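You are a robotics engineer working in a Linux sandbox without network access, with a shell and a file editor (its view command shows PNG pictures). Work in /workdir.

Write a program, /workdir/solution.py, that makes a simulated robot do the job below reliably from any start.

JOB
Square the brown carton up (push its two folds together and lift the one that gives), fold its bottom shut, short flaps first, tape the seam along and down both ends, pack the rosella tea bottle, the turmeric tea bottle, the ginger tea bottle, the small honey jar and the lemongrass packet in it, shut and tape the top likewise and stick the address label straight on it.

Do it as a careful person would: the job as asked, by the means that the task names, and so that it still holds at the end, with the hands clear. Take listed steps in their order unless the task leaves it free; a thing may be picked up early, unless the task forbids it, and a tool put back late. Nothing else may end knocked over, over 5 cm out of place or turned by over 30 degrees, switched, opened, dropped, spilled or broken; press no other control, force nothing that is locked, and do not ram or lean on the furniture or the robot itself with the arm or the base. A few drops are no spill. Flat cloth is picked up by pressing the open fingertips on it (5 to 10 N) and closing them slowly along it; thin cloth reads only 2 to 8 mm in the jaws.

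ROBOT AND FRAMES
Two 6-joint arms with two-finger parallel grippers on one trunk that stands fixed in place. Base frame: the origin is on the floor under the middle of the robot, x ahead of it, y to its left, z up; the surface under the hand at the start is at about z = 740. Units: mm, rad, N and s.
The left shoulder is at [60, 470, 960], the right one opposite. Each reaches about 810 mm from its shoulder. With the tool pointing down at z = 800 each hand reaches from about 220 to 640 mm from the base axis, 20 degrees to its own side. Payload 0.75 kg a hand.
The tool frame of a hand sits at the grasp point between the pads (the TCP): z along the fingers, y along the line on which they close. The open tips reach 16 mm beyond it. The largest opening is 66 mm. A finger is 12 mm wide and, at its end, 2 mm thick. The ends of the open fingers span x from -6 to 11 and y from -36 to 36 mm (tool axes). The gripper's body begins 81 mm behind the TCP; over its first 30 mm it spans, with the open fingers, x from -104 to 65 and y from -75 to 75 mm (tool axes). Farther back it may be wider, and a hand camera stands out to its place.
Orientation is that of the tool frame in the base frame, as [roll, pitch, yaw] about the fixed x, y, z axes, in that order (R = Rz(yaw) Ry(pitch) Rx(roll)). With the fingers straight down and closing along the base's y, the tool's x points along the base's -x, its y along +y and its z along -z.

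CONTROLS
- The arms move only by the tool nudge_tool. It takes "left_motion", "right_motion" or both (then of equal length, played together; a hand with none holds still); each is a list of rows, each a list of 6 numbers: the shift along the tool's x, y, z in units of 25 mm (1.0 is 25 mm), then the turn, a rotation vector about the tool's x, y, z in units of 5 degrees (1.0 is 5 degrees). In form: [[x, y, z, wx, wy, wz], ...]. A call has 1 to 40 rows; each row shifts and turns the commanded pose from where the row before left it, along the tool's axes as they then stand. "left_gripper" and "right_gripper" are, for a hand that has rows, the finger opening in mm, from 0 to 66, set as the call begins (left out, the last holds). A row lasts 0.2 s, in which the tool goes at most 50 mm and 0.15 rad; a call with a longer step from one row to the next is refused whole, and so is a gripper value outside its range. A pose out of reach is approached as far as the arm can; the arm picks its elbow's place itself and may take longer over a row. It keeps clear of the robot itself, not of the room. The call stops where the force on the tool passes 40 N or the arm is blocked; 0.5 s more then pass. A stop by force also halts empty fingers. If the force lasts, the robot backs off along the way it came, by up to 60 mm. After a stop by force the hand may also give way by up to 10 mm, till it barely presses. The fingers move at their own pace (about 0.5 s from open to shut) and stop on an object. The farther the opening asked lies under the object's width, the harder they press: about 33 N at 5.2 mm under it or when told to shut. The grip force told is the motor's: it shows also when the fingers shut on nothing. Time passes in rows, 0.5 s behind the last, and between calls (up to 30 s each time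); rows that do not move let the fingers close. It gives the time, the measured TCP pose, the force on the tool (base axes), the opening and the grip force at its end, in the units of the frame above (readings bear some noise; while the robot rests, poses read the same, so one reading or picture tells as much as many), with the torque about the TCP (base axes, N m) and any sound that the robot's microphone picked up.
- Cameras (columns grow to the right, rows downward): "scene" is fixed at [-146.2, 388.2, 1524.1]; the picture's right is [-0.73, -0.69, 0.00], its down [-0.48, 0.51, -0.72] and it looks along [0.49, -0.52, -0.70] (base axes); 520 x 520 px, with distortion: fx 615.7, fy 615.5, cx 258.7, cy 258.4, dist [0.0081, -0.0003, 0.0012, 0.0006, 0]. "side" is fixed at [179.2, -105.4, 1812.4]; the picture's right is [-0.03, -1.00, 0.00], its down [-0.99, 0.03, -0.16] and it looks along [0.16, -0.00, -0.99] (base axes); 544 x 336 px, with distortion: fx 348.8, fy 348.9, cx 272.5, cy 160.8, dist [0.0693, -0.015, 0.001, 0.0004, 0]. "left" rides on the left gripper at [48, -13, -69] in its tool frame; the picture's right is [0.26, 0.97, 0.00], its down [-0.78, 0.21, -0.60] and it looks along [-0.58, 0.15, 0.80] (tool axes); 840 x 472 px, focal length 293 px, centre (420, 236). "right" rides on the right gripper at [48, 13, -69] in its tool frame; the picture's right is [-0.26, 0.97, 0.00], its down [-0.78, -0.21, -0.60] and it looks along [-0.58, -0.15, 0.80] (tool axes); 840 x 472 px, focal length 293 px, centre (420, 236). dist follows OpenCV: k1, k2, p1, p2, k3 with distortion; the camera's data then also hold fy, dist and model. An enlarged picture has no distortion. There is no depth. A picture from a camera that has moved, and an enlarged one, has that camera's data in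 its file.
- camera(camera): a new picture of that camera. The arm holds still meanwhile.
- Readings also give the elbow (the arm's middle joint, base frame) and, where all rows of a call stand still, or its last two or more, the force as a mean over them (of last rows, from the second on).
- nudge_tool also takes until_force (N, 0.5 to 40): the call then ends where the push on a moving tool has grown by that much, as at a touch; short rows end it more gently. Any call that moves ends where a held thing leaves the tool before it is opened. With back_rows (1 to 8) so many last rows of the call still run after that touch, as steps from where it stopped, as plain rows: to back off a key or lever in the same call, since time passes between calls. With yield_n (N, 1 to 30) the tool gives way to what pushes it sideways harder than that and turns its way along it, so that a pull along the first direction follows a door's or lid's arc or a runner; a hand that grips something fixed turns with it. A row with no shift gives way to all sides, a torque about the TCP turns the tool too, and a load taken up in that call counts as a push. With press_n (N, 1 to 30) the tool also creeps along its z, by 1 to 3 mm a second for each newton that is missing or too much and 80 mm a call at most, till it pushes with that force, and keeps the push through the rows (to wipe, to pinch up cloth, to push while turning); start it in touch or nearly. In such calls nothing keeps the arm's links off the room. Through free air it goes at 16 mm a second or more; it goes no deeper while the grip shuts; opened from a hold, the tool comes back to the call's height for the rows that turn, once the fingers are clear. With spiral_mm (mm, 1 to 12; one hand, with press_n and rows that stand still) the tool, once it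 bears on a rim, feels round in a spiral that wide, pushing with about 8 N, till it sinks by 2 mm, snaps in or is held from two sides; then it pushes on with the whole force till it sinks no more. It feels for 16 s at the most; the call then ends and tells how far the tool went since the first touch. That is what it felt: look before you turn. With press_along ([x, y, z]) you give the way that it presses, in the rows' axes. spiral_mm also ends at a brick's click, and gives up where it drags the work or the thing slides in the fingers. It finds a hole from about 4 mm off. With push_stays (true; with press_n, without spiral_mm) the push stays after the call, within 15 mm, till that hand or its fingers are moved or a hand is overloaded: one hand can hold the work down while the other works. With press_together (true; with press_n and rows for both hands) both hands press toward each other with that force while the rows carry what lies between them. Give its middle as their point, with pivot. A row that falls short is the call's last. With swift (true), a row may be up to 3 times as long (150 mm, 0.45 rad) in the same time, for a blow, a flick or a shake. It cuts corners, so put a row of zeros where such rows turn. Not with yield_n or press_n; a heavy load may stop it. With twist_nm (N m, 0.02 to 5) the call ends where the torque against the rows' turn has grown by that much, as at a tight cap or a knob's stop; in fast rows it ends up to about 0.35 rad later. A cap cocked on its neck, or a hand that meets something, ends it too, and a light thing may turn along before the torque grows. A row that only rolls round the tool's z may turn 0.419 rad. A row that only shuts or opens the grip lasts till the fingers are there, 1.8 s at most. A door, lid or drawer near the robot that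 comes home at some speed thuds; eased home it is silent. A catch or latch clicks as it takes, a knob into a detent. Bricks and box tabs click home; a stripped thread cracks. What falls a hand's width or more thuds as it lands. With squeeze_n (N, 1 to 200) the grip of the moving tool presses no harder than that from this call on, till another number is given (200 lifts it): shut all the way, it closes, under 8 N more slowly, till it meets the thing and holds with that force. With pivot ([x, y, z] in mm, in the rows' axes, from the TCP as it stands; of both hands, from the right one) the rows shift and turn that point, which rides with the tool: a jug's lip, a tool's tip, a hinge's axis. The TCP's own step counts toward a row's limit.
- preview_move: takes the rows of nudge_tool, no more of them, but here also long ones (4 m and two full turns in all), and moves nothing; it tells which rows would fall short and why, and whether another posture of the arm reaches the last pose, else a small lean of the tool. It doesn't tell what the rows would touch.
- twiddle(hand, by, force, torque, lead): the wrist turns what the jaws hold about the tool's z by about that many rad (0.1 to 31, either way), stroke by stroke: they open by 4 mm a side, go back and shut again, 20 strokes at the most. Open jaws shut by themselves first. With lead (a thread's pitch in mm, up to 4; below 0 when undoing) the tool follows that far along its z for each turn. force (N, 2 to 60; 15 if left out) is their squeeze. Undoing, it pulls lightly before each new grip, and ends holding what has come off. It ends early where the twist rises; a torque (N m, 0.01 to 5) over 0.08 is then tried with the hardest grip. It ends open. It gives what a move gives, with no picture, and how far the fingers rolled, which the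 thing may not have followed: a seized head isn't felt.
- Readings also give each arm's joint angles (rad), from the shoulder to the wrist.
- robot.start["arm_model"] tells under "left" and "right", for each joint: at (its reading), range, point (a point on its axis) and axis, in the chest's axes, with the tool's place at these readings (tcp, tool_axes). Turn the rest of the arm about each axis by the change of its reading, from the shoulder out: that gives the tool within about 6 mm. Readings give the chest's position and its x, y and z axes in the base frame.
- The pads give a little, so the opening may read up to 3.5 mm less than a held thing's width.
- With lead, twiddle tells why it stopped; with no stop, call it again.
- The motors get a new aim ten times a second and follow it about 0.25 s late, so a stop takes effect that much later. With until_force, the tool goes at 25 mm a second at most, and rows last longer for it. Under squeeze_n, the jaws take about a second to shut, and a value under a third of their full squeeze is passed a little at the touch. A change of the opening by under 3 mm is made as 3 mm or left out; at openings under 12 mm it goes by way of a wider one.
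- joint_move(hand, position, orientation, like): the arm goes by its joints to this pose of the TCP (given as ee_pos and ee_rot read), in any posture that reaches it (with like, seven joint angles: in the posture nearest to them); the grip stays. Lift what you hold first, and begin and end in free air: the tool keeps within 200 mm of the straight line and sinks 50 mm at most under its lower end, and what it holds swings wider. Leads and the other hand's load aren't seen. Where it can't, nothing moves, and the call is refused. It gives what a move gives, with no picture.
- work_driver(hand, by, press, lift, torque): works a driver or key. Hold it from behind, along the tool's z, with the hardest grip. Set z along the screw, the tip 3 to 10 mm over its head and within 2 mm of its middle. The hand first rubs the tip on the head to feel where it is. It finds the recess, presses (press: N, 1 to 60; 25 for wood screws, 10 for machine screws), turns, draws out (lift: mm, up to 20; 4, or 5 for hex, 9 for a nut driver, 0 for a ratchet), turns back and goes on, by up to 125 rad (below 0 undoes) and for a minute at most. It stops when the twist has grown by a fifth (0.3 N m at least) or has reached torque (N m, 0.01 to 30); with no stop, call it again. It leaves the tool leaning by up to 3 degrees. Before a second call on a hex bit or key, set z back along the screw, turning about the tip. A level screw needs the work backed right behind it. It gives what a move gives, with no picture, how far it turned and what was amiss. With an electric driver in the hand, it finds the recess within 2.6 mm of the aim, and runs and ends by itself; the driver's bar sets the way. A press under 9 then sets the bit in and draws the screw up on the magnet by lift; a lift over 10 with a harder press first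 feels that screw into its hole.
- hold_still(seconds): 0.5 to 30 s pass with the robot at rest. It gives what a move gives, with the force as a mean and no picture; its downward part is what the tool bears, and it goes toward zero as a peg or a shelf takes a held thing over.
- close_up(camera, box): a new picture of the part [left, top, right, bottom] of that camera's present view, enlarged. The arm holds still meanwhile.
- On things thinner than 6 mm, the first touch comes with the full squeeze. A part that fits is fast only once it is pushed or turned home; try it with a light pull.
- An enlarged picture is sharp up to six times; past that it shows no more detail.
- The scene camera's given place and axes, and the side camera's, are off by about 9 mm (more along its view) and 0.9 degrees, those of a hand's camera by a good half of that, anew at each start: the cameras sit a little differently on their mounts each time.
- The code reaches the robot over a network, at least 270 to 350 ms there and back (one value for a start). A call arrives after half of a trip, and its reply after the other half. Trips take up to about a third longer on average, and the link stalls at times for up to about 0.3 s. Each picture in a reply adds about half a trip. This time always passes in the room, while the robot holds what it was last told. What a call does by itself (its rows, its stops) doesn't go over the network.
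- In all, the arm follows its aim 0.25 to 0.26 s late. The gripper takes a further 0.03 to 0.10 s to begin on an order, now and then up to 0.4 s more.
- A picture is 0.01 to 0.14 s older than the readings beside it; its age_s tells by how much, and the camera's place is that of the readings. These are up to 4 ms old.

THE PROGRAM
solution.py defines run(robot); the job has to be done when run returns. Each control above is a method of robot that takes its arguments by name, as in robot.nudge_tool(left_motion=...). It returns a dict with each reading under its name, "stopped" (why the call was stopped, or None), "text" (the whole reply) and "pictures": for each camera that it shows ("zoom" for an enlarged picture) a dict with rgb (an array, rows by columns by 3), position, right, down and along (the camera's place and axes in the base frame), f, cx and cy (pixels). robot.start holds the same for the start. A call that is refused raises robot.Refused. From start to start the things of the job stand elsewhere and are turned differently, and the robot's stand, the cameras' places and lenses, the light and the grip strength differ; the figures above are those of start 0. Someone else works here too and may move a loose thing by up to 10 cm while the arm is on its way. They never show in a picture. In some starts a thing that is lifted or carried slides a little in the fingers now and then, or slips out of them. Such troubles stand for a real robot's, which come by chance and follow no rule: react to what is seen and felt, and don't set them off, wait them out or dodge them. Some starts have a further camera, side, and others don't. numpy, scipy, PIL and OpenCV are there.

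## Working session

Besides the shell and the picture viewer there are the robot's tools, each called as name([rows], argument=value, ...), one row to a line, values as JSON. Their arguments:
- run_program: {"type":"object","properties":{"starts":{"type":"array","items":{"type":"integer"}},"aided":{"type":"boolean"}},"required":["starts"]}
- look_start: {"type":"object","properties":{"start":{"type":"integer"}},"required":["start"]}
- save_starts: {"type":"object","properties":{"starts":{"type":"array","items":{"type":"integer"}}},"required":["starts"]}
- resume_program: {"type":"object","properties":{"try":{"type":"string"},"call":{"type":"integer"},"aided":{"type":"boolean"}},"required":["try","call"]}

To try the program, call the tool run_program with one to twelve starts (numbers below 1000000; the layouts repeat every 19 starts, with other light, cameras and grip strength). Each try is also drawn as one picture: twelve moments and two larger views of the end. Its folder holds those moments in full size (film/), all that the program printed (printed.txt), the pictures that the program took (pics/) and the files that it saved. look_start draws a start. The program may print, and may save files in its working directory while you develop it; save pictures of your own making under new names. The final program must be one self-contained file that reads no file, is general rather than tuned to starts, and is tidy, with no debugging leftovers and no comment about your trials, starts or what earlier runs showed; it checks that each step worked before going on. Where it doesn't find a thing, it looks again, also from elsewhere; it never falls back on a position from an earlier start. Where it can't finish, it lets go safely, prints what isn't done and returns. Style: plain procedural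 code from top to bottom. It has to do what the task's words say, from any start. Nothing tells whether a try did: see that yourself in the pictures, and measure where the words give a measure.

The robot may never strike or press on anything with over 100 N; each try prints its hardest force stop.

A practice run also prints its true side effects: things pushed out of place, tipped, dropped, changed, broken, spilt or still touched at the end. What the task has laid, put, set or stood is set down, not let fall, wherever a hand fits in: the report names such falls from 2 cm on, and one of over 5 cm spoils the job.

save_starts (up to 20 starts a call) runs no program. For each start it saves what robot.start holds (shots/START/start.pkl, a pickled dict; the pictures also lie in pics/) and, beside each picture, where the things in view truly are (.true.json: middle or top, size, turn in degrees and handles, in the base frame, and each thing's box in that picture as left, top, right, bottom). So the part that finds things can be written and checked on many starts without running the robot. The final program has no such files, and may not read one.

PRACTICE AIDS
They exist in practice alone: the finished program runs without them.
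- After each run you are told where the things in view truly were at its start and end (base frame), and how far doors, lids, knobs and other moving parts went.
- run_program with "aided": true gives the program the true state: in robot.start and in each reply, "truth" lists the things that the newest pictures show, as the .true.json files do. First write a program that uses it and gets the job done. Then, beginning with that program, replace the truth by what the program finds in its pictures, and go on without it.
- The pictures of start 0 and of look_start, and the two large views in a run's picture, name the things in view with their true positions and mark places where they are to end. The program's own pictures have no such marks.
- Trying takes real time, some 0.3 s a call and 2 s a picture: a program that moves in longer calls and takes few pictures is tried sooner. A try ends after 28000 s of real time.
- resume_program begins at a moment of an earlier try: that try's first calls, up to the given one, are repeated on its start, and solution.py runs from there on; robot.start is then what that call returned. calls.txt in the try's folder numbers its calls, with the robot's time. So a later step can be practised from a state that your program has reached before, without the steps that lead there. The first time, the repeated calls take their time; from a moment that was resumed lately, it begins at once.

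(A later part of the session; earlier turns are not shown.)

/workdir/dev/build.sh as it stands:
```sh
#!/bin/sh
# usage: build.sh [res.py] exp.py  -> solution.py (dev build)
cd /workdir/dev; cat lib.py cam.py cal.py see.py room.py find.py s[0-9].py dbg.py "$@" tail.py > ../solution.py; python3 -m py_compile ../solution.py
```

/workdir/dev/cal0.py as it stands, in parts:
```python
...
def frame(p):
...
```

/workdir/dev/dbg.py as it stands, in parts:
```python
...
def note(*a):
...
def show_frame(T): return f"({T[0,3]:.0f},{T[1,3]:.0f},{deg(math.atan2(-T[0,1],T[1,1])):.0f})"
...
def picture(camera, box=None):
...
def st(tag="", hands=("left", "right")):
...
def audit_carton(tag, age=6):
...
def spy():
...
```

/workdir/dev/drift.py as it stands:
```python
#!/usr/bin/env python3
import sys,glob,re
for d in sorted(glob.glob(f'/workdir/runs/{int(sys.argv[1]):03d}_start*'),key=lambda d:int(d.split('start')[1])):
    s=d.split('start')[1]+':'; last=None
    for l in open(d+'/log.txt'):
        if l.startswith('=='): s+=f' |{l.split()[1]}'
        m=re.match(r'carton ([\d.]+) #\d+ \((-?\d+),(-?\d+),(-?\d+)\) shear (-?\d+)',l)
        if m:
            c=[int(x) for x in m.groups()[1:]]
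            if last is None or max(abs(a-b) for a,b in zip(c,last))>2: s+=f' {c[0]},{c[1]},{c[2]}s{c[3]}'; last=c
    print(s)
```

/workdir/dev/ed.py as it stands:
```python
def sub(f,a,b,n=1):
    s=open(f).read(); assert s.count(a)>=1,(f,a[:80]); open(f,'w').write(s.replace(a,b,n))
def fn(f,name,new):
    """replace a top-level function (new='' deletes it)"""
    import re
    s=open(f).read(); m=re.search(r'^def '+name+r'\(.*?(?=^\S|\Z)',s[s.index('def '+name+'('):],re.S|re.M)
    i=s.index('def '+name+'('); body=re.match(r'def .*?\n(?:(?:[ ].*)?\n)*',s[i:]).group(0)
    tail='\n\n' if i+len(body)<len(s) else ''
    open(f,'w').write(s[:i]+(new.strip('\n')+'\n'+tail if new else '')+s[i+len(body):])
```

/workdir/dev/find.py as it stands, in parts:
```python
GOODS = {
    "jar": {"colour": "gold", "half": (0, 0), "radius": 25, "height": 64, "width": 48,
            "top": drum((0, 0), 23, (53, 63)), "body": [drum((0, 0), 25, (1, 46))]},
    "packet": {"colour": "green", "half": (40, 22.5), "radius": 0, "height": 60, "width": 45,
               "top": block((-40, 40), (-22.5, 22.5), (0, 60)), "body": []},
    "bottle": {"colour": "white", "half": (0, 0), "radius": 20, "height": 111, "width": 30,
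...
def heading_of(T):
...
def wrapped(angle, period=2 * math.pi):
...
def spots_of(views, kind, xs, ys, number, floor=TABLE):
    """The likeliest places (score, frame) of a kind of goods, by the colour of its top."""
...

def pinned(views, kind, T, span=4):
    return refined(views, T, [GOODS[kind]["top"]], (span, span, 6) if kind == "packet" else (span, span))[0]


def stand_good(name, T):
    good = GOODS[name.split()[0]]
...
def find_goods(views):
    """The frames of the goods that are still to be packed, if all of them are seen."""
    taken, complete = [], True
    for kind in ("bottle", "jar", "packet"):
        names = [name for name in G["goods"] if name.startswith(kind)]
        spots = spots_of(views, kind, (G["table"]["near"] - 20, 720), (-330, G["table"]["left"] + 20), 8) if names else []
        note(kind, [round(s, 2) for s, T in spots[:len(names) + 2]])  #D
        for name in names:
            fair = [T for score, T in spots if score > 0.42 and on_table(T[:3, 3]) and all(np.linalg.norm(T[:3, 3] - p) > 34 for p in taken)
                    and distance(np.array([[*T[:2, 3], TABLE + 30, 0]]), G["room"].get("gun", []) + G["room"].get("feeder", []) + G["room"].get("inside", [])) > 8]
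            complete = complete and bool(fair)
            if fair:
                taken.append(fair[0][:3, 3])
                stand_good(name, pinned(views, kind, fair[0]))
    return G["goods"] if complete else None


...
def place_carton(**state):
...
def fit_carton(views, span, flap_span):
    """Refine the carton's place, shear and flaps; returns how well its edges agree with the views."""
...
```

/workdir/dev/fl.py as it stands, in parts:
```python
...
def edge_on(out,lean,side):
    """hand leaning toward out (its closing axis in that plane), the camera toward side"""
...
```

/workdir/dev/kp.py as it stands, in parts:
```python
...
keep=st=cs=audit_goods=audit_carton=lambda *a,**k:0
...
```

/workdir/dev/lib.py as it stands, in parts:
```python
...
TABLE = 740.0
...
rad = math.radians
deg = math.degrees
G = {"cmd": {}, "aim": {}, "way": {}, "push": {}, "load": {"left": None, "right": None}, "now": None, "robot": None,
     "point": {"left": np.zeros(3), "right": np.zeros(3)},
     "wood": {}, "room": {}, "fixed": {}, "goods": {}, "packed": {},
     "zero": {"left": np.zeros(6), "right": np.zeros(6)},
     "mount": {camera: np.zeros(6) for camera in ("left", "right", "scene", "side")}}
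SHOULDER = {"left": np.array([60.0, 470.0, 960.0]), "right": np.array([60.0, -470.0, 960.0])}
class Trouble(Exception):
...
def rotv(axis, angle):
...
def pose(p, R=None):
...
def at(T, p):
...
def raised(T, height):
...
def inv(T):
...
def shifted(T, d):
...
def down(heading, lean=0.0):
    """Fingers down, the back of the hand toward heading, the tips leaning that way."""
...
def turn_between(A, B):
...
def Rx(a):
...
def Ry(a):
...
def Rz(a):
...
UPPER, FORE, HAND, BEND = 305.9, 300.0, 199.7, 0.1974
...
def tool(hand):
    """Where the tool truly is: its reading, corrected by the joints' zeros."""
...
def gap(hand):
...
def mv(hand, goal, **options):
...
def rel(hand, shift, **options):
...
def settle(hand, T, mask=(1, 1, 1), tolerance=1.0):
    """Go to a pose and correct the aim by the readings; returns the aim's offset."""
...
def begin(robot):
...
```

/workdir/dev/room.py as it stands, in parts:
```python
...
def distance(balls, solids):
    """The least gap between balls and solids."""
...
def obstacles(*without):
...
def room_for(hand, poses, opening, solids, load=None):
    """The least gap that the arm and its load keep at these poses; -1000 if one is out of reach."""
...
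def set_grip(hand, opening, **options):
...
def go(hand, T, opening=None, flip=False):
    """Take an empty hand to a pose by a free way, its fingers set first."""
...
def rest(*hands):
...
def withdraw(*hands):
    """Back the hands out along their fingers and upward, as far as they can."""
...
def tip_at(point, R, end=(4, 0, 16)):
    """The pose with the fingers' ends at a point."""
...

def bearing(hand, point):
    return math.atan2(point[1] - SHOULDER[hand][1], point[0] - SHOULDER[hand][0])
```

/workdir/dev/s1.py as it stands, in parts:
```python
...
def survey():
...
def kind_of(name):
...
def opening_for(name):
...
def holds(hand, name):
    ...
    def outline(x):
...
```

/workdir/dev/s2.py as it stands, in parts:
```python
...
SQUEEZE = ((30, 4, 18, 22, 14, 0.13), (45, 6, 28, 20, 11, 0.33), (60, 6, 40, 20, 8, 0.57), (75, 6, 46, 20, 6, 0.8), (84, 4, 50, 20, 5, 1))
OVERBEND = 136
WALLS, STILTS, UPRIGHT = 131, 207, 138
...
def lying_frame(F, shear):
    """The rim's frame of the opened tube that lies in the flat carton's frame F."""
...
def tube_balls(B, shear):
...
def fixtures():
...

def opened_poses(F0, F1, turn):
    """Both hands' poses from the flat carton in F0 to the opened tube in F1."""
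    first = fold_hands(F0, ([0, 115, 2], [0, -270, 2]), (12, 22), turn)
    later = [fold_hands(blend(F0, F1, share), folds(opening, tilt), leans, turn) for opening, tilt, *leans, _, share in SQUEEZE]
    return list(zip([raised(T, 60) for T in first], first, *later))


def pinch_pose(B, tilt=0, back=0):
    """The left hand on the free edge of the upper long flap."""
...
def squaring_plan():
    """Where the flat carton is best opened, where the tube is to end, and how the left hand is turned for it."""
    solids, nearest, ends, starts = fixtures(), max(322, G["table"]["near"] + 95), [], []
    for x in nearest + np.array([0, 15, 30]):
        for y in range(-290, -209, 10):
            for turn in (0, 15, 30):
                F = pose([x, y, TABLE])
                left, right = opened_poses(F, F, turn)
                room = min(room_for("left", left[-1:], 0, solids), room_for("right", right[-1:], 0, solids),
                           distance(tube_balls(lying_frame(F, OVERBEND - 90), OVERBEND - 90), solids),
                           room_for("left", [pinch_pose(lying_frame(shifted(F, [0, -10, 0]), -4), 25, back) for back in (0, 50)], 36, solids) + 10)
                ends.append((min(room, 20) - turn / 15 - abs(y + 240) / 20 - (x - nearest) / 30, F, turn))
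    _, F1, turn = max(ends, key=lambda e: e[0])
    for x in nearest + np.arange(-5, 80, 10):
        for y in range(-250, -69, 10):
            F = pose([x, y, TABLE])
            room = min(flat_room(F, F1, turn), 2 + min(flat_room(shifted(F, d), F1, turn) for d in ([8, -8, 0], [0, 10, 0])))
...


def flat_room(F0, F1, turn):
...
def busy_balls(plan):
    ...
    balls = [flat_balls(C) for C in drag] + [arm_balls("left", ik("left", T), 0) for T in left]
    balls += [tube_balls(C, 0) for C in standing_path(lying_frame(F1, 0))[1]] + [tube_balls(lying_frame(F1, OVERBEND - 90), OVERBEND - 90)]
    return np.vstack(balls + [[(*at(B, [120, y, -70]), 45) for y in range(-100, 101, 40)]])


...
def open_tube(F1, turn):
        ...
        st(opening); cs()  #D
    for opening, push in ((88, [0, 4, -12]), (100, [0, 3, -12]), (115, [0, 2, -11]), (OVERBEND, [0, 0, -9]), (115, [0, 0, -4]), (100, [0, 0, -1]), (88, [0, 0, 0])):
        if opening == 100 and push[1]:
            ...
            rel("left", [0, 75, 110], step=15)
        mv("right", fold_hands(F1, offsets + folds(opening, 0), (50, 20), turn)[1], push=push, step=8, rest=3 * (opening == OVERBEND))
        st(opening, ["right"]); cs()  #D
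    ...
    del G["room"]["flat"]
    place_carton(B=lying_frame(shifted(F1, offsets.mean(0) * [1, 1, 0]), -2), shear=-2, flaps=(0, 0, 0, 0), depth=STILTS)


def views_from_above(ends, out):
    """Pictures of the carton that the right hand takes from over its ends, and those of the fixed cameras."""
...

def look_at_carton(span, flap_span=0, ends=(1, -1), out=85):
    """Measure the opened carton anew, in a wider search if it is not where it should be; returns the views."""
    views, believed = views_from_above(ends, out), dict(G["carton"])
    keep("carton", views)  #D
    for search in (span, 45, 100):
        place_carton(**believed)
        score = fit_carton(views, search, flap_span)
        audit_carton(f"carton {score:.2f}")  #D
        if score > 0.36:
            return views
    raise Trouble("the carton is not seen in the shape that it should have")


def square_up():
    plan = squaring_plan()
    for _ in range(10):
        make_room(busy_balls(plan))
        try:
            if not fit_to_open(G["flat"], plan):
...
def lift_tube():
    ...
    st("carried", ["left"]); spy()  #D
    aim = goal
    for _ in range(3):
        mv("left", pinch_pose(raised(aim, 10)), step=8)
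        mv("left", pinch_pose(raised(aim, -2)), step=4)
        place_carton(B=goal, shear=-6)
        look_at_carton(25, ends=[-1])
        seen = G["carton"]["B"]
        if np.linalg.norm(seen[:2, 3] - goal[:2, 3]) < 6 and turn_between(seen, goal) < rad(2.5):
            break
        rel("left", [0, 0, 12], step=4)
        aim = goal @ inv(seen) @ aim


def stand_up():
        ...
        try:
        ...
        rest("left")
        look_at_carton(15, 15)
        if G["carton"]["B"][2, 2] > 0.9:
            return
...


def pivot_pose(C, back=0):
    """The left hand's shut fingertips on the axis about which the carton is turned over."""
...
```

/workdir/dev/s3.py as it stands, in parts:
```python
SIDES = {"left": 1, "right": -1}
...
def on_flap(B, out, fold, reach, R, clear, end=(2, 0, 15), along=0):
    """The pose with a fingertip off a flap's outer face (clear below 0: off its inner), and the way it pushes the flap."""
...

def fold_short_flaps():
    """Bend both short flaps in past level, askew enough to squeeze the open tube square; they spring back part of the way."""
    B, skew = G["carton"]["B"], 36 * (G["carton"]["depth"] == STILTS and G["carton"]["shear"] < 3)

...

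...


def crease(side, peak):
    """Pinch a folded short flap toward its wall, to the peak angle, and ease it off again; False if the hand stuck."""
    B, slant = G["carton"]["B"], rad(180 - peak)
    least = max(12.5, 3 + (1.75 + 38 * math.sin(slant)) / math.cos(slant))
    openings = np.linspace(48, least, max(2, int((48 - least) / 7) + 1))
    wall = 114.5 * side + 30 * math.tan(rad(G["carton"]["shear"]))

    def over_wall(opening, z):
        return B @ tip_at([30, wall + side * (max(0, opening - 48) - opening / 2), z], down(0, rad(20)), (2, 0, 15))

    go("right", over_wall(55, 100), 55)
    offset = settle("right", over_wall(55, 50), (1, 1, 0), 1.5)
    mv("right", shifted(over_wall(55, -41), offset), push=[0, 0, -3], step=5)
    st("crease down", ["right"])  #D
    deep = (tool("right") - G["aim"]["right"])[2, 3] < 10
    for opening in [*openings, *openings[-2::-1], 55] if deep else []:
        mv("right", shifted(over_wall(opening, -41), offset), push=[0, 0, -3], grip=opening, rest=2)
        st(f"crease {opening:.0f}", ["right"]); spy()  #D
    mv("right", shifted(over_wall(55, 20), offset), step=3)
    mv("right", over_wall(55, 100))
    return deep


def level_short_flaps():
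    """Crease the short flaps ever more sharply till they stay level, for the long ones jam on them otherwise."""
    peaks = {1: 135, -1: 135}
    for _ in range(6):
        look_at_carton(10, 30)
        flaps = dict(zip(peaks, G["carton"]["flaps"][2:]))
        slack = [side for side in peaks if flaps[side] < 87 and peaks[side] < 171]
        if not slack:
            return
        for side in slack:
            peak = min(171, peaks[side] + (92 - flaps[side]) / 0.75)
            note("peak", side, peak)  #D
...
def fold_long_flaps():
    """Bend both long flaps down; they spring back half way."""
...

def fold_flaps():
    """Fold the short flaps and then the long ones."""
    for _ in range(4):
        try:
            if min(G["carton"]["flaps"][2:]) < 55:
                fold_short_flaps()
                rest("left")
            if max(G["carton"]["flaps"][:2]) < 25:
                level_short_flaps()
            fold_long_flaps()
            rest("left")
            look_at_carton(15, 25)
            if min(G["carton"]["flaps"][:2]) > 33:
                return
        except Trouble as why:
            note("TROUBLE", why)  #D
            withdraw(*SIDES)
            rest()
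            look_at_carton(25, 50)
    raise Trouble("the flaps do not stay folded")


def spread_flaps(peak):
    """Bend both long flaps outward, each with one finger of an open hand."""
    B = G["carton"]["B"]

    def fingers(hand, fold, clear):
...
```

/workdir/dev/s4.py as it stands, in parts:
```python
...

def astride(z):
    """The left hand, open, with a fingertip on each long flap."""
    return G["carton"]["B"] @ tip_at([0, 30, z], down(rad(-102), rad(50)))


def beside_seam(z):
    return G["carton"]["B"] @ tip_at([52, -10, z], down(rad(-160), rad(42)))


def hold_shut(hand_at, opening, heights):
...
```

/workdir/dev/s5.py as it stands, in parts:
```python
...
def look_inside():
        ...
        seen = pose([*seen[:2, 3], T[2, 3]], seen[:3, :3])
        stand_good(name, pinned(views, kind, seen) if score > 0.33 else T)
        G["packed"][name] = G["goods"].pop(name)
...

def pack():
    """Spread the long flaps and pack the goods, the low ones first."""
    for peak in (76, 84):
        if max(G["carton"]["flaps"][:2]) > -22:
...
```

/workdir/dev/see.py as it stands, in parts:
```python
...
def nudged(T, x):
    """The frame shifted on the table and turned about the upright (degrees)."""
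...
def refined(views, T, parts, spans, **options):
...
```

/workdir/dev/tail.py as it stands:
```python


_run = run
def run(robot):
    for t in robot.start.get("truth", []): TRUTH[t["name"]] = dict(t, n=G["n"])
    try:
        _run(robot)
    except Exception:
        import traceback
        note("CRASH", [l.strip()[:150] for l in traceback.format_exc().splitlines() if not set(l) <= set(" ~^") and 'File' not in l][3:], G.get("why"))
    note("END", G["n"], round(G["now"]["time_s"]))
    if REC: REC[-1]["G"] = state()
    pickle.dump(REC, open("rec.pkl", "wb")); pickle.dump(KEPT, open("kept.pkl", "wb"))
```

```bash
cd /workdir/dev
python3 - <<'E'
from ed import *
# overbend
sub('s2.py','OVERBEND = 136','OVERBEND = 143')
sub('s2.py','(OVERBEND, [0, 0, -9]), (115, [0, 0, -4]), (100, [0, 0, -1]), (88, [0, 0, 0]))','(OVERBEND, [0, 0, -9]), (122, [0, 0, -4]), (107, [0, 0, -1]), (95, [0, 0, 0]))')
fn('s2.py','look_at_carton','''
def look_at_carton(span, flap_span=0, ends=(1, -1), out=85):
    """Measure the opened carton anew, in ever wider searches if it is not where it should be; returns the views."""
    views, believed, best = views_from_above(ends, out), dict(G["carton"]), (0, None)
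    keep("carton", views)  #D
    for search, turn in ((span, 0), (45, 0), (60, 22), (60, -22), (100, 0)):
        place_carton(**dict(believed, B=nudged(believed["B"], [0, 0, turn])))
        score = fit_carton(views, search, flap_span)
        if score > best[0] + 0.01:
            best = score, dict(G["carton"])
            audit_carton(f"carton {score:.2f}")  #D
        if score > 0.45:
            break
    place_carton(**best[1] if best[0] > 0.36 else believed)
    if best[0] <= 0.36:
        raise Trouble("the carton is not seen in the shape that it should have")
    return views
''')
sub('room.py','''def bearing(hand, point):''','''def leant(T, axis=None):
    """A pose of the left hand, leant about its fingertips toward the shoulder as far as the arm needs to reach it."""
    tip = at(T, (2, 0, 15))
    toward = np.cross(SHOULDER["left"] - tip, T[:3, 2])
    for angle in range(20):
        P = tip_at(tip, rotv(toward if axis is None else axis * (axis @ toward), rad(angle)) @ T[:3, :3], (2, 0, 15))
        if np.linalg.norm(at(P, [0, 0, -HAND]) - SHOULDER["left"]) < 600:
            break
    return P


def bearing(hand, point):''')
E
cat > t17.py <<'E'
exec(open('kp.py').read())
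def wd(T): return round(float(np.linalg.norm(at(T,[0,0,-HAND])-SHOULDER['left'])))
for x,y,yaw in ((355,-160,68),(385,-160,68),(369,-173,63),(367,-178,83),(395,-170,63)):
  for h in (STILTS,UPRIGHT):
    B=pose([x,y,TABLE+h],Rz(rad(yaw))); G['carton']={'B':B}
    def sf(fold,clear=2,skew=36):
        stages=(20,90,130,145); lean=np.interp(fold,stages,(31,20,12,4)); tilt=np.interp(fold,stages,(27,30,33,33))
        return on_flap(B,Y,fold,np.interp(fold,stages,(52,52,50,44)),Ry(rad(tilt))@edge_on(Y,lean,X),clear,along=32+skew/4)[0]
    lf=lambda f: on_flap(B,X,f,52,B[:3,:3].T@down(bearing('left',B[:3,3]),rad(40)),2)[0]
    R=Rx(rad(-30))@edge_on(X,24,Y); sp=lambda f,c: on_flap(B,X,-f,55,R,-c,(2,-33*np.sign(R[0,1]),15),10)[0]
    print((x,y,yaw,h),'short',wd(raised(sf(0,32),30)),[wd(sf(f)) for f in (0,45,90,125)],'long',wd(lf(0)),wd(lf(45)),wd(lf(90)),'astride',wd(astride(80)),wd(astride(0)),'beside',wd(beside_seam(30)),wd(beside_seam(0)),
      'pivot',wd(pivot_pose(raised(B,-92))) if h==STILTS else ('spread',wd(raised(sp(0,27),50)),wd(sp(0,27)),wd(sp(70,2))))
E
python3 t17.py
```

```text
(355, -160, 68, 207) short 553 [556, 575, 583, 578] long 548 565 564 astride 583 559 beside 581 573 pivot 503
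(355, -160, 68, 138) short 528 [535, 556, 568, 566] long 527 546 549 astride 562 547 beside 564 559 pivot ('spread', 543, 529, 479)
(385, -160, 68, 207) short 558 [562, 584, 594, 590] long 563 579 578 astride 590 567 beside 599 590 pivot 522
(385, -160, 68, 138) short 533 [541, 565, 579, 578] long 542 560 563 astride 570 555 beside 582 577 pivot ('spread', 558, 544, 498)
(369, -173, 63, 207) short 552 [558, 583, 596, 593] long 571 585 583 astride 588 564 beside 611 603 pivot 537
(369, -173, 63, 138) short 527 [537, 564, 581, 581] long 550 566 569 astride 567 553 beside 595 590 pivot ('spread', 568, 554, 513)
(367, -178, 83, 207) short 624 [620, 627, 623, 613] long 555 578 581 astride 639 618 beside 573 565 pivot 490
(367, -178, 83, 138) short 602 [602, 609, 609, 602] long 533 559 566 astride 620 607 beside 556 550 pivot ('spread', 553, 539, 469)
(395, -170, 63, 207) short 555 [562, 589, 603, 601] long 581 594 592 astride 593 569 beside 625 617 pivot 552
(395, -170, 63, 138) short 530 [541, 570, 588, 590] long 561 576 578 astride 572 558 beside 608 604 pivot ('spread', 579, 566, 528)
```

```bash
cd /workdir/dev && python3 - <<'E'
from ed import *
fn('s4.py','astride','''
def astride(z):
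    """The left hand, open, with a fingertip on each long flap."""
    T = G["carton"]["B"] @ tip_at([0, 30, z], down(rad(-102), rad(50)))
    return leant(T, T[:3, 1])
''')
fn('s4.py','beside_seam','''
def beside_seam(z):
    return leant(G["carton"]["B"] @ tip_at([52, -10, z], down(rad(-160), rad(42))))
''')
fn('s3.py','crease','''
def crease(side, peak):
    """Pinch a folded short flap toward its wall, to the peak angle or onto the goods, and ease it off; False if the hand stuck."""
    B, slant = G["carton"]["B"], rad(180 - peak)
    least = max(12.5, 3 + (1.75 + 38 * math.sin(slant)) / math.cos(slant))
    wall = 114.5 * side + 30 * math.tan(rad(G["carton"]["shear"]))

    def over_wall(opening, z):
        return B @ tip_at([30, wall + side * (max(0, opening - 48) - opening / 2), z], down(0, rad(20)), (2, 0, 15))

    def pinch(opening, z=-41, **options):
        try:
            mv("right", shifted(over_wall(opening, z), offset), push=[0, 0, -3 * (z < 0)], grip=opening, **options)
        except Trouble as why:
            if "left the tool" not in str(why):
                raise
            note("loose")  #D
            mv("right", shifted(over_wall(opening, z), offset), push=[0, 0, -3 * (z < 0)], **options)
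        st(f"crease {opening:.0f}", ["right"]); spy()  #D

    go("right", over_wall(55, 100), 55)
    offset = settle("right", over_wall(55, 50), (1, 1, 0), 1.5)
    pinch(55, step=5)
    deep, openings = (tool("right") - G["aim"]["right"])[2, 3] < 10, [55]
    for opening in np.linspace(48, least, max(2, int((48 - least) / 7) + 1)):
        if deep and gap("right") < openings[-1] + 2.5:
            pinch(opening, rest=2)
            openings.append(opening)
    for opening in openings[-2::-1]:
        pinch(opening, rest=2)
    pinch(55, 20, step=3)
    mv("right", over_wall(55, 100))
    return deep
''')
sub('s3.py','def fold_short_flaps():','''def centre_carton():
    """Where the empty carton has strayed from the work place, take it back by an upright long flap."""
    for _ in range(2):
        B, fold, goal = G["carton"]["B"], G["carton"]["flaps"][1], raised(G["work"], G["carton"]["depth"])
        if G["packed"] or abs(fold) > 15 or (np.linalg.norm((B - goal)[:2, 3]) < 16 and turn_between(B, goal) < rad(5)):
            return
        D = pose([-76.8, 0, 0], Ry(rad(fold))) @ pose([0, 0, 62], down(-math.pi / 2))
        note("centre", show_frame(B))  #D
        go("right", raised(B @ D, 50), 40)
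        mv("right", B @ D, step=8)
        set_grip("right", 0, squeeze_n=20)
        mv("right", [raised(B @ D, 8), raised(goal @ D, 8), goal @ D], step=4, turn=0.03)
        set_grip("right", 40, squeeze_n=200)
        mv("right", raised(goal @ D, 50), step=10)
        place_carton(B=goal)
        look_at_carton(20, 15)


def fold_short_flaps():''')
fn('s3.py','fold_flaps','''
def fold_flaps():
    """Fold the short flaps and then the long ones."""
    for _ in range(5):
        try:
            if min(G["carton"]["flaps"][2:]) < 55:
                centre_carton()
                fold_short_flaps()
                rest("left")
            if max(G["carton"]["flaps"][:2]) < 25:
                level_short_flaps()
                centre_carton()
            fold_long_flaps()
            rest("left")
            look_at_carton(15, 25)
            if min(G["carton"]["flaps"][:2]) > 33:
                return
        except Trouble as why:
            note("TROUBLE", why)  #D
            if 1 < gap("right") < 50:
                set_grip("right", 55, squeeze_n=200)
            withdraw(*SIDES)
            rest()
            look_at_carton(25, 50)
    raise Trouble("the flaps do not stay folded")
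''')
sub('s3.py','36 * (G["carton"]["depth"] == STILTS and G["carton"]["shear"] < 3)','np.interp(G["carton"]["shear"], (-6, 3), (36, 0)) * (not G["packed"])')
sub('s5.py','''    for peak in (76, 84):''','''    centre_carton()
    for peak in (76, 84):''')
# goods
fn('find.py','pinned','''
def pinned(views, kind, T, span=4):
    """A good's frame refined by the outline of its top, and how well that agrees with the views."""
    return refined(views, T, [GOODS[kind]["top"]], (span + 5, span + 5, 7) if kind == "packet" else (span, span))
''')
sub('find.py','stand_good(name, pinned(views, kind, fair[0]))','stand_good(name, pinned(views, kind, fair[0])[0])')
sub('s5.py','pinned(views, kind, seen) if','pinned(views, kind, seen)[0] if')
fn('s1.py','take','''
def last_look(hand, kind, T):
    """How far (mm, mm, degrees) a good under the hand stands from frame T, by its colour and by its outline."""
    views = [picture(hand)]
    colour, seen = spots_of(views, kind, *(T[:2, 3:] + [-64, 64]), 1)[0]
    fits = [pinned(views, kind, seen)] + [pinned(views, kind, T, 7)] * int(colour < 0.7)
    note("   looks", round(colour, 2), [((F - T)[:2, 3].round(1).tolist(), round(float(e), 2)) for F, e in fits]); keep("last " + kind, views)  #D
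    best = max(fits, key=lambda f: f[1])[0]
    if colour < 0.3 or np.linalg.norm((best - seen)[:2, 3]) > 25:
        raise Trouble(f"the {kind} is not where it was")
    return [*(best - T)[:2, 3], deg(wrapped(heading_of(best) - heading_of(T), math.pi)) * (kind == "packet")]


def take(hand, name, P):
    """Close on a good after a last look at it; returns the hand's pose in the good's frame."""
    T, good, kind = G["goods"][name], kind_of(name), name.split()[0]
    above = TABLE + good["height"] + 26 - P[2, 3]
    go(hand, raised(P, 80), opening_for(name))
    for limit in (18, 7):
        offset = settle(hand, raised(P, above), (1, 1, 0), 1.5)
        x = last_look(hand, kind, T)
        note("last look", name, np.round(x, 1))  #D
        T, P, shift = nudged(T, x), nudged(T, x) @ inv(T) @ P, math.hypot(*x[:2])
        if shift > limit or abs(x[2]) > limit or room_for(hand, [P], opening_for(name), obstacles(name, "table")) < -3:
            raise Trouble(f"the {kind} is not where it was")
        if shift < 7:
            break
    mv(hand, [raised(shifted(P, offset), above - 6), shifted(P, offset)], step=6)
    rel(hand, [0, 0, 0], grip=0, rest=6, squeeze_n=22)
    st("took " + name, [hand])  #D
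    if not holds(hand, name):
        set_grip(hand, opening_for(name))
        raise Trouble(f"the {kind} is not in the jaws")
    return inv(T) @ tool(hand)
''')
E
grep -n "pinned" s*.py find.py | grep -v "^sq\|^st\|^sm" ; ./build.sh e0.py && (./dry2.py 0 2 4 6 8 10 12 14 16 18 > /tmp/d0.txt 2>&1 & ./dry2.py 1 3 5 7 9 11 13 15 17 > /tmp/d1.txt 2>&1; wait; cat /tmp/d0.txt /tmp/d1.txt | grep -E "##|TROUB|FAIL|CRASH|DRY|END" | cut -c1-250)
```

```text
s1.py:123:    fits = [pinned(views, kind, seen)] + [pinned(views, kind, T, 7)] * int(colour < 0.7)
s5.py:156:        stand_good(name, pinned(views, kind, seen)[0] if score > 0.33 else T)
find.py:101:def pinned(views, kind, T, span=4):
find.py:126:                stand_good(name, pinned(views, kind, fair[0])[0])
## 0 cpu 27
END 707 1788
## 2 cpu 37
END 761 1920
## 4 cpu 27
END 725 1838
## 6 cpu 27
END 712 1799
## 8 cpu 32
END 755 1909
## 10 cpu 31
END 766 1948
## 12 cpu 27
END 719 1828
## 14 cpu 29
END 711 1806
## 16 cpu 29
END 714 1810
## 18 cpu 29
END 727 1843
## 1 cpu 31
END 734 1866
## 3 cpu 32
END 709 1798
## 5 cpu 31
END 752 1906
## 7 cpu 31
END 722 1848
## 9 cpu 29
END 728 1843
## 11 cpu 27
END 724 1840
## 13 cpu 32
END 751 1909
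## 15 cpu 30
END 751 1903
## 17 cpu 24
END 712 1820
```

```bash
cd /workdir/dev && cat > e42.py <<'E'
def run(robot):
    global OVERBEND
    begin(robot); G["step"]=0; survey()
    out=[]
    for OVERBEND in (136,143):
        F0,F1,turn=squaring_plan()
        out+=[show_frame(F0),show_frame(F1),turn,round(distance(tube_balls(lying_frame(F1, OVERBEND - 90), OVERBEND - 90), fixtures())),round(flat_room(F0,F1,turn))]
    note("PLAN",*out)
    del G["room"]["flat"]
    for n in list(G["goods"]): del G["room"][n]
    for c in ((367,-178,83),(400,-190,50),(320,-140,90)):
        place_carton(B=pose([*c[:2],TABLE+STILTS],Rz(rad(c[2]))),shear=0,flaps=[0,3,0,0],depth=STILTS)
        centre_carton()
E
./build.sh e42.py && (./dry2.py 0 2 4 6 8 10 12 14 16 18 > /tmp/d0.txt 2>&1 & ./dry2.py 1 3 5 7 9 11 13 15 17 > /tmp/d1.txt 2>&1; wait; cat /tmp/d0.txt /tmp/d1.txt | grep -E "##|TROUB|FAIL|CRASH|DRY|PLAN" | cut -c1-250 | paste - -)
```

```text
## 0 cpu 4	PLAN (327,-120,-0) (337,-240,-0) 0 22 12 (327,-120,-0) (337,-240,-0) 0 22 12
## 2 cpu 4	PLAN (327,-90,-0) (337,-250,-0) 0 22 13 (327,-90,-0) (337,-270,-0) 0 19 13
## 4 cpu 4	PLAN (317,-160,-0) (337,-270,-0) 0 11 3 (317,-160,-0) (322,-270,-0) 0 5 3
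## 6 cpu 4	PLAN (327,-120,-0) (337,-240,-0) 0 22 12 (327,-120,-0) (337,-240,-0) 0 22 12
## 8 cpu 4	PLAN (317,-150,-0) (337,-270,-0) 0 22 3 (317,-150,-0) (337,-270,-0) 0 8 3
## 10 cpu 3	PLAN (360,-120,-0) (355,-240,-0) 0 40 26 (360,-120,-0) (355,-240,-0) 0 40 26
## 12 cpu 4	PLAN (337,-80,-0) (337,-240,-0) 0 22 23 (337,-80,-0) (337,-240,-0) 0 22 23
## 14 cpu 3	PLAN (337,-80,-0) (337,-240,-0) 0 22 23 (337,-80,-0) (337,-240,-0) 0 22 23
## 16 cpu 3	PLAN (327,-100,-0) (322,-240,-0) 0 6 13 (327,-100,-0) (322,-250,-0) 0 6 13
## 18 cpu 3	PLAN (337,-80,-0) (337,-240,-0) 0 22 23 (337,-80,-0) (337,-240,-0) 0 22 23
## 1 cpu 4	PLAN (380,-120,-0) (375,-240,-0) 0 60 26 (380,-120,-0) (375,-240,-0) 0 60 26
## 3 cpu 4	PLAN (337,-80,-0) (337,-240,-0) 0 22 23 (337,-80,-0) (337,-240,-0) 0 22 23
## 5 cpu 4	PLAN (317,-180,-0) (322,-270,-0) 0 4 -10 (317,-180,-0) (322,-270,-0) 0 -7 -10
## 7 cpu 4	PLAN (340,-120,-0) (335,-240,-0) 0 20 26 (340,-120,-0) (335,-240,-0) 0 20 26
## 9 cpu 4	PLAN (317,-150,-0) (337,-250,-0) 0 20 3 (317,-150,-0) (337,-270,-0) 0 17 3
## 11 cpu 4	PLAN (340,-120,-0) (340,-270,-0) 0 22 21 (340,-120,-0) (340,-210,-0) 0 14 21
## 13 cpu 4	PLAN (370,-120,-0) (365,-240,-0) 0 50 26 (370,-120,-0) (365,-240,-0) 0 35 26
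## 15 cpu 3	PLAN (337,-80,-0) (337,-240,-0) 0 22 14 (337,-80,-0) (337,-240,-0) 0 22 14
## 17 cpu 3	PLAN (337,-200,-0) (337,-270,-0) 0 19 23 (337,-200,-0) (337,-270,-0) 0 9 23
```

```bash
cd /workdir/dev && python3 - <<'E'
from ed import *
sub('s2.py','''    for opening, push in ((88, [0, 4, -12]), (100, [0, 3, -12]), (115, [0, 2, -11]), (OVERBEND, [0, 0, -9]), (122, [0, 0, -4]), (107, [0, 0, -1]), (95, [0, 0, 0])):
''','''    peak = next((a for a in (OVERBEND + 6, OVERBEND + 3) if overbent_room(shifted(F1, [0, 10, 0]), a) > 3), OVERBEND)
    for opening, push in ((88, [0, 4, -12]), (100, [0, 3, -12]), (115, [0, 2, -11]), (peak, [0, 0, -9]),
                          (peak - 20, [0, 0, -4]), (peak - 34, [0, 0, -1]), (peak - 45, [0, 0, 0])):
''')
sub('s2.py','rest=3 * (opening == OVERBEND))','rest=3 * (opening == peak))')
sub('s2.py','OVERBEND = 143','OVERBEND = 137')
sub('s2.py','''                           distance(tube_balls(lying_frame(F, OVERBEND - 90), OVERBEND - 90), solids),
''','''                           overbent_room(F, OVERBEND + 3),
''')
sub('s2.py','def opened_poses(','''def overbent_room(F, opening):
    return distance(tube_balls(lying_frame(F, opening - 90), opening - 90), fixtures())


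def opened_poses(''')
sub('s2.py','[tube_balls(lying_frame(F1, OVERBEND - 90), OVERBEND - 90)]','[tube_balls(lying_frame(shifted(F1, [0, 10, 0]), 53), 53)]')
sub('s2.py','''    aim = goal
    for _ in range(3):
        mv("left", pinch_pose(raised(aim, 10)), step=8)
        mv("left", pinch_pose(raised(aim, -2)), step=4)
        place_carton(B=goal, shear=-6)
        look_at_carton(25, ends=[-1])
        seen = G["carton"]["B"]
        if np.linalg.norm(seen[:2, 3] - goal[:2, 3]) < 6 and turn_between(seen, goal) < rad(2.5):
            break
        rel("left", [0, 0, 12], step=4)
        aim = goal @ inv(seen) @ aim
''','''    place_carton(B=goal, shear=G["carton"]["shear"] - 3)
    mv("left", pinch_pose(raised(goal, 10)), step=8)
    mv("left", pinch_pose(raised(goal, -1)), step=4)
''')
sub('s2.py','''        look_at_carton(15, 15)
        if G["carton"]["B"][2, 2]''','''        look_at_carton(25, 15)
        if G["carton"]["B"][2, 2]''')
sub('s2.py','[1, 1, 0]), -2), shear=-2,','[1, 1, 0]), 2), shear=2,')
E
grep -n "ends=\|ends)" s[0-9].py; for s in 0 1 2 7 8 12 14 16 17; do ./lg 79 $s 2 2 | grep ^carton | sed -E 's/carton //; s/ flaps.*th/ th/; s/ \[.*//' | tr '\n' ';'; echo; done
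```

```text
s2.py:99:    note("plan", round(max(e[0] for e in ends), 1), round(max(s[0] for s in starts), 1), show_frame(max(starts, key=lambda s: s[0])[1]), show_frame(F1), turn)  #D
s2.py:223:def look_at_carton(span, flap_span=0, ends=(1, -1), out=85):
0.54 #207 (356,-162,68) shear -7 th 80;0.52 #221 (357,-163,68) shear -7 th 80;
0.57 #189 (368,-156,68) shear -11 th 78;0.53 #203 (368,-156,68) shear -11 th 78;
0.55 #275 (351,-159,68) shear -7 th 82;0.53 #289 (353,-159,68) shear -6 th 82;
0.52 #212 (369,-158,68) shear -10 th 78;0.53 #219 (371,-158,68) shear -15 th 75;0.53 #233 (369,-158,69) shear -16 th 75;
0.55 #213 (355,-153,67) shear -9 th 79;0.54 #220 (356,-159,68) shear -10 th 78;0.53 #234 (354,-162,70) shear -12 th 78;
0.52 #189 (355,-155,68) shear -7 th 82;0.53 #203 (354,-160,68) shear -8 th 82;
0.52 #189 (354,-156,68) shear -9 th 80;0.49 #203 (354,-159,70) shear -11 th 80;
0.52 #188 (352,-157,67) shear -8 th 81;0.50 #202 (353,-157,67) shear -8 th 81;
0.54 #255 (351,-158,67) shear -6 th 82;0.53 #269 (352,-158,67) shear -7 th 82;
```

```bash
cd /workdir/dev && python3 - <<'E'
from ed import *
sub('s2.py','def look_at_carton(span, flap_span=0, ends=(1, -1), out=85):','def look_at_carton(span, flap_span=0, out=85):')
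sub('s2.py','views_from_above(ends, out), dict','views_from_above((1, -1), out), dict')
E
./build.sh e0.py && (./dry2.py 4 6 10 12 18 > /tmp/d0.txt 2>&1 & ./dry2.py 1 5 7 11 13 > /tmp/d1.txt 2>&1; wait; cat /tmp/d0.txt /tmp/d1.txt | grep -E "##|TROUB|FAIL|CRASH|DRY|END" | cut -c1-250 | paste - -)
```

```text
## 4 cpu 22	END 725 1838
## 6 cpu 24	END 712 1798
## 10 cpu 31	END 764 1940
## 12 cpu 28	END 719 1828
## 18 cpu 29	END 727 1845
## 1 cpu 24	END 734 1861
## 5 cpu 27	END 751 1901
## 7 cpu 30	END 721 1845
## 11 cpu 26	END 724 1839
## 13 cpu 34	END 749 1903
```

run_program(starts=[1,4,5,7,13,6,9,10,11,15,18,12], aided=true)

```text
start 1: the program ran to its end; ended at 2209 s after 1156 calls; force stops 0; side effects: none; picture: runs/080_start1/film.png
truly, at the start (base frame, mm): rosella tea bottle middle [373.0, 212.0, 795.0], turned 42.0 degrees; brown carton inside top [454.0, -147.0, 818.0], turned -90.0 degrees; turmeric tea bottle middle [348.0, 60.0, 795.0], turned -10.0 degrees; ginger tea bottle middle [414.0, 282.0, 795.0], turned 37.0 degrees; small honey jar middle [532.0, 16.0, 772.0], turned 161.0 degrees; lemongrass packet middle [429.0, 115.0, 770.0], turned 114.0 degrees; address label middle [578.0, 125.0, 815.0], turned -90.0 degrees; brown carton left bottom flap middle [414.0, -112.0, 748.0], turned to 0.0 degrees (shut 90.0, open 0.0); brown carton front bottom flap middle [410.0, -147.0, 742.0], turned to 0.0 degrees (shut 90.0, open 0.0); brown carton left wall middle [514.0, -111.0, 748.0], turned to 2.0 degrees (shut 90.0, open 0.0); brown carton back bottom flap middle [411.0, -297.0, 751.0], turned to 0.0 degrees (shut 90.0, open 0.0); brown carton right bottom flap middle [416.0, -332.0, 744.0], turned to -0.0 degrees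 (shut 90.0, open 0.0); label feeder middle [604.0, 125.0, 777.0], turned -90.0 degrees; brown carton back wall middle [515.0, -296.0, 751.0], turned to 178.0 degrees (shut 90.0, open 0.0); brown carton left top flap middle [614.0, -110.0, 748.0], turned to 0.0 degrees (shut 90.0, open 0.0); brown carton right wall middle [516.0, -332.0, 744.0], turned to 2.0 degrees (shut 90.0, open 0.0)
truly, at the end (base frame, mm): brown carton middle [331.0, -222.0, 807.0], turned 157.0 degrees; rosella tea bottle middle [384.0, -112.0, 799.0], turned 56.0 degrees; brown carton inside top [360.0, -152.0, 748.0], turned 157.0 degrees; turmeric tea bottle middle [338.0, -198.0, 799.0], turned -173.0 degrees; ginger tea bottle middle [364.0, -152.0, 799.0], turned 4.0 degrees; small honey jar middle [415.0, -142.0, 779.0], turned 53.0 degrees; lemongrass packet middle [325.0, -111.0, 777.0], turned 64.0 degrees; address label middle [343.0, -184.0, 875.0], turned -114.0 degrees; brown carton front top flap middle [346.0, -187.0, 873.0], turned to 90.2 degrees (shut 90.0, open 0.0); brown carton left top flap middle [428.0, -180.0, 869.0], turned to 89.9 degrees (shut 90.0, open 0.0); blue tape gun middle [466.0, -516.0, 769.0], turned 11.0 degrees; brown carton left wall middle [463.0, -194.0, 807.0], turned to 89.4 degrees (shut 90.0, open 0.0); brown carton back top flap middle [374.0, -115.0, 873.0], turned to 90.2 degrees (shut 90.0, open 0.0); brown carton right top flap middle [292.0, -123.0, 869.0], turned to 89.9 degrees (shut 90.0, open 0.0); brown carton front bottom flap middle [346.0, -187.0, 742.0], turned to 90.0 degrees (shut 90.0, open 0.0); brown carton left bottom flap middle [428.0, -180.0, 745.0], turned to 89.7 degrees (shut 90.0, open 0.0)
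truly, parts that move: brown carton left bottom flap turns from 90 (shut) to 0 (open) degrees: 0 at the start, 0 to 162.2 on the way, 89.7 at the end; brown carton front bottom flap turns from 90 (shut) to 0 (open) degrees: 0 at the start, -2 to 90.4 on the way, 90 at the end; brown carton left wall turns from 90 (shut) to 0 (open) degrees: 2 at the start, 2 to 135 on the way, 89.4 at the end; brown carton back bottom flap turns from 90 (shut) to 0 (open) degrees: 0 at the start, -8.2 to 90.6 on the way, 90 at the end; brown carton right bottom flap turns from 90 (shut) to 0 (open) degrees: -0 at the start, -0 to 168.5 on the way, 89.7 at the end; brown carton back wall turns from 90 (shut) to 0 (open) degrees: 178 at the start, 45 to 178 on the way, 90.6 at the end; brown carton left top flap turns from 90 (shut) to 0 (open) degrees: 0 at the start, 0 to 138.1 on the way, 89.9 at the end; brown carton right wall turns from 90 (shut) to 0 (open) degrees: 2 at the start, 2 to 135 on the way, 89.4 at the end
The carton is packed, taped and labelled.

start 4: the program ran to its end; ended at 552 s after 305 calls; force stops 0; side effects: none; picture: runs/080_start4/film.png
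truly, at the start (base frame, mm): brown carton middle [307.0, -240.0, 742.0], turned -79.0 degrees; rosella tea bottle middle [242.0, -38.0, 795.0], turned -93.0 degrees; brown carton inside top [249.0, -251.0, 818.0], turned -79.0 degrees; turmeric tea bottle middle [342.0, -54.0, 795.0], turned 116.0 degrees; ginger tea bottle middle [240.0, 22.0, 795.0], turned -80.0 degrees; small honey jar middle [380.0, 49.0, 772.0], turned 95.0 degrees; lemongrass packet middle [361.0, 185.0, 770.0], turned -157.0 degrees; address label middle [511.0, -7.0, 815.0], turned -122.0 degrees; brown carton back wall middle [335.0, -387.0, 751.0], turned to 178.0 degrees (shut 90.0, open 0.0); brown carton left wall middle [301.0, -205.0, 748.0], turned to 2.0 degrees (shut 90.0, open 0.0); brown carton back bottom flap middle [233.0, -406.0, 751.0], turned to 0.0 degrees (shut 90.0, open 0.0); brown carton back top flap middle [437.0, -368.0, 751.0], turned to 0.0 degrees (shut 90.0, open 0.0); label feeder middle [533.0, -21.0, 777.0], turned -122.0 degrees; brown carton front bottom flap middle [205.0, -259.0, 742.0], turned to 0.0 degrees (shut 90.0, open 0.0); brown carton left bottom flap middle [203.0, -224.0, 748.0], turned to 0.0 degrees (shut 90.0, open 0.0); brown carton front top flap middle [409.0, -221.0, 742.0], turned to 0.0 degrees (shut 90.0, open 0.0)
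truly, at the end (base frame, mm): brown carton middle [307.0, -240.0, 742.0], turned -79.0 degrees; rosella tea bottle middle [263.0, 120.0, 795.0], turned -86.0 degrees; brown carton inside top [249.0, -251.0, 818.0], turned -79.0 degrees; turmeric tea bottle middle [345.0, -53.0, 795.0], turned 116.0 degrees; ginger tea bottle middle [239.0, 24.0, 795.0], turned -83.0 degrees; small honey jar middle [392.0, 120.0, 772.0], turned 95.0 degrees; lemongrass packet middle [361.0, 185.0, 770.0], turned -157.0 degrees; address label middle [511.0, -7.0, 815.0], turned -122.0 degrees; brown carton back wall middle [335.0, -387.0, 751.0], turned to 178.0 degrees (shut 90.0, open 0.0); brown carton back top flap middle [437.0, -368.0, 751.0], turned to 0.0 degrees (shut 90.0, open 0.0); brown carton back bottom flap middle [233.0, -406.0, 751.0], turned to 0.0 degrees (shut 90.0, open 0.0); blue tape gun middle [410.0, -642.0, 769.0], turned 23.0 degrees; brown carton front top flap middle [409.0, -221.0, 742.0], turned to 0.0 degrees (shut 90.0, open 0.0); brown carton left wall middle [301.0, -205.0, 748.0], turned to 2.0 degrees (shut 90.0, open 0.0); brown carton front bottom flap middle [205.0, -259.0, 742.0], turned to 0.0 degrees (shut 90.0, open 0.0); brown carton left top flap middle [399.0, -187.0, 748.0], turned to 0.0 degrees (shut 90.0, open 0.0)
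truly, parts that move: brown carton back wall turns from 90 (shut) to 0 (open) degrees: 178 at the start, 178 to 178 on the way, 178 at the end; brown carton left wall turns from 90 (shut) to 0 (open) degrees: 2 at the start, 2 to 2 on the way, 2 at the end; brown carton back bottom flap turns from 90 (shut) to 0 (open) degrees: 0 at the start, 0 to 0 on the way, 0 at the end; brown carton back top flap turns from 90 (shut) to 0 (open) degrees: 0 at the start, 0 to 0 on the way, 0 at the end; brown carton front bottom flap turns from 90 (shut) to 0 (open) degrees: 0 at the start, 0 to 0 on the way, 0 at the end; brown carton left bottom flap turns from 90 (shut) to 0 (open) degrees: 0 at the start, 0 to 0 on the way, 0 at the end; brown carton front top flap turns from 90 (shut) to 0 (open) degrees: 0 at the start, 0 to 0 on the way, 0 at the end; brown carton left top flap turns from 90 (shut) to 0 (open) degrees: 0 at the start, 0 to 0 on the way, 0 at the end

start 5: the program ran to its end; ended at 261 s after 113 calls; force stops 0; side effects: order honey was dropped, not set down; small honey jar was let fall 12 cm into its place; picture: runs/080_start5/film.png
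truly, at the start (base frame, mm): brown carton middle [303.0, -240.0, 742.0], turned -93.0 degrees; rosella tea bottle middle [306.0, 74.0, 795.0], turned 113.0 degrees; brown carton inside top [244.0, -237.0, 818.0], turned -93.0 degrees; turmeric tea bottle middle [214.0, 20.0, 795.0], turned 29.0 degrees; ginger tea bottle middle [246.0, 174.0, 795.0], turned 57.0 degrees; small honey jar middle [311.0, -2.0, 772.0], turned 112.0 degrees; lemongrass packet middle [370.0, 187.0, 770.0], turned 152.0 degrees; address label middle [446.0, -7.0, 815.0], turned -108.0 degrees; brown carton left wall middle [305.0, -205.0, 748.0], turned to 2.0 degrees (shut 90.0, open 0.0); brown carton left top flap middle [405.0, -210.0, 748.0], turned to 0.0 degrees (shut 90.0, open 0.0); brown carton back wall middle [296.0, -390.0, 751.0], turned to 178.0 degrees (shut 90.0, open 0.0); brown carton front top flap middle [407.0, -245.0, 742.0], turned to 0.0 degrees (shut 90.0, open 0.0); label feeder middle [470.0, -15.0, 777.0], turned -108.0 degrees; brown carton left bottom flap middle [205.0, -200.0, 748.0], turned to 0.0 degrees (shut 90.0, open 0.0); brown carton back top flap middle [400.0, -395.0, 751.0], turned to 0.0 degrees (shut 90.0, open 0.0); brown carton front bottom flap middle [199.0, -235.0, 742.0], turned to 0.0 degrees (shut 90.0, open 0.0)
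truly, at the end (base frame, mm): brown carton middle [303.0, -240.0, 742.0], turned -93.0 degrees; rosella tea bottle middle [305.0, 82.0, 795.0], turned 121.0 degrees; brown carton inside top [244.0, -237.0, 818.0], turned -93.0 degrees; turmeric tea bottle middle [214.0, 20.0, 795.0], turned 29.0 degrees; ginger tea bottle middle [246.0, 174.0, 795.0], turned 57.0 degrees; small honey jar middle [350.0, 57.0, 765.0], turned 146.0 degrees; lemongrass packet middle [370.0, 187.0, 770.0], turned 152.0 degrees; address label middle [446.0, -7.0, 815.0], turned -108.0 degrees; brown carton back top flap middle [400.0, -395.0, 751.0], turned to 0.0 degrees (shut 90.0, open 0.0); brown carton right top flap middle [394.0, -429.0, 744.0], turned to -0.0 degrees (shut 90.0, open 0.0); brown carton back wall middle [296.0, -390.0, 751.0], turned to 178.0 degrees (shut 90.0, open 0.0); brown carton right wall middle [294.0, -425.0, 744.0], turned to 2.0 degrees (shut 90.0, open 0.0); blue tape gun middle [409.0, -617.0, 769.0], turned -3.0 degrees; brown carton back bottom flap middle [192.0, -385.0, 751.0], turned to 0.0 degrees (shut 90.0, open 0.0); brown carton right bottom flap middle [194.0, -420.0, 744.0], turned to -0.0 degrees (shut 90.0, open 0.0); brown carton front top flap middle [407.0, -245.0, 742.0], turned to 0.0 degrees (shut 90.0, open 0.0)
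truly, parts that move: brown carton left wall turns from 90 (shut) to 0 (open) degrees: 2 at the start, 2 to 2 on the way, 2 at the end; brown carton left top flap turns from 90 (shut) to 0 (open) degrees: 0 at the start, 0 to 0 on the way, 0 at the end; brown carton back wall turns from 90 (shut) to 0 (open) degrees: 178 at the start, 178 to 178 on the way, 178 at the end; brown carton front top flap turns from 90 (shut) to 0 (open) degrees: 0 at the start, 0 to 0 on the way, 0 at the end; brown carton left bottom flap turns from 90 (shut) to 0 (open) degrees: 0 at the start, 0 to 0 on the way, 0 at the end; brown carton back top flap turns from 90 (shut) to 0 (open) degrees: 0 at the start, 0 to 0 on the way, 0 at the end; brown carton front bottom flap turns from 90 (shut) to 0 (open) degrees: 0 at the start, 0 to 0 on the way, 0 at the end; brown carton right wall turns from 90 (shut) to 0 (open) degrees: 2 at the start, 2 to 2 on the way, 2 at the end

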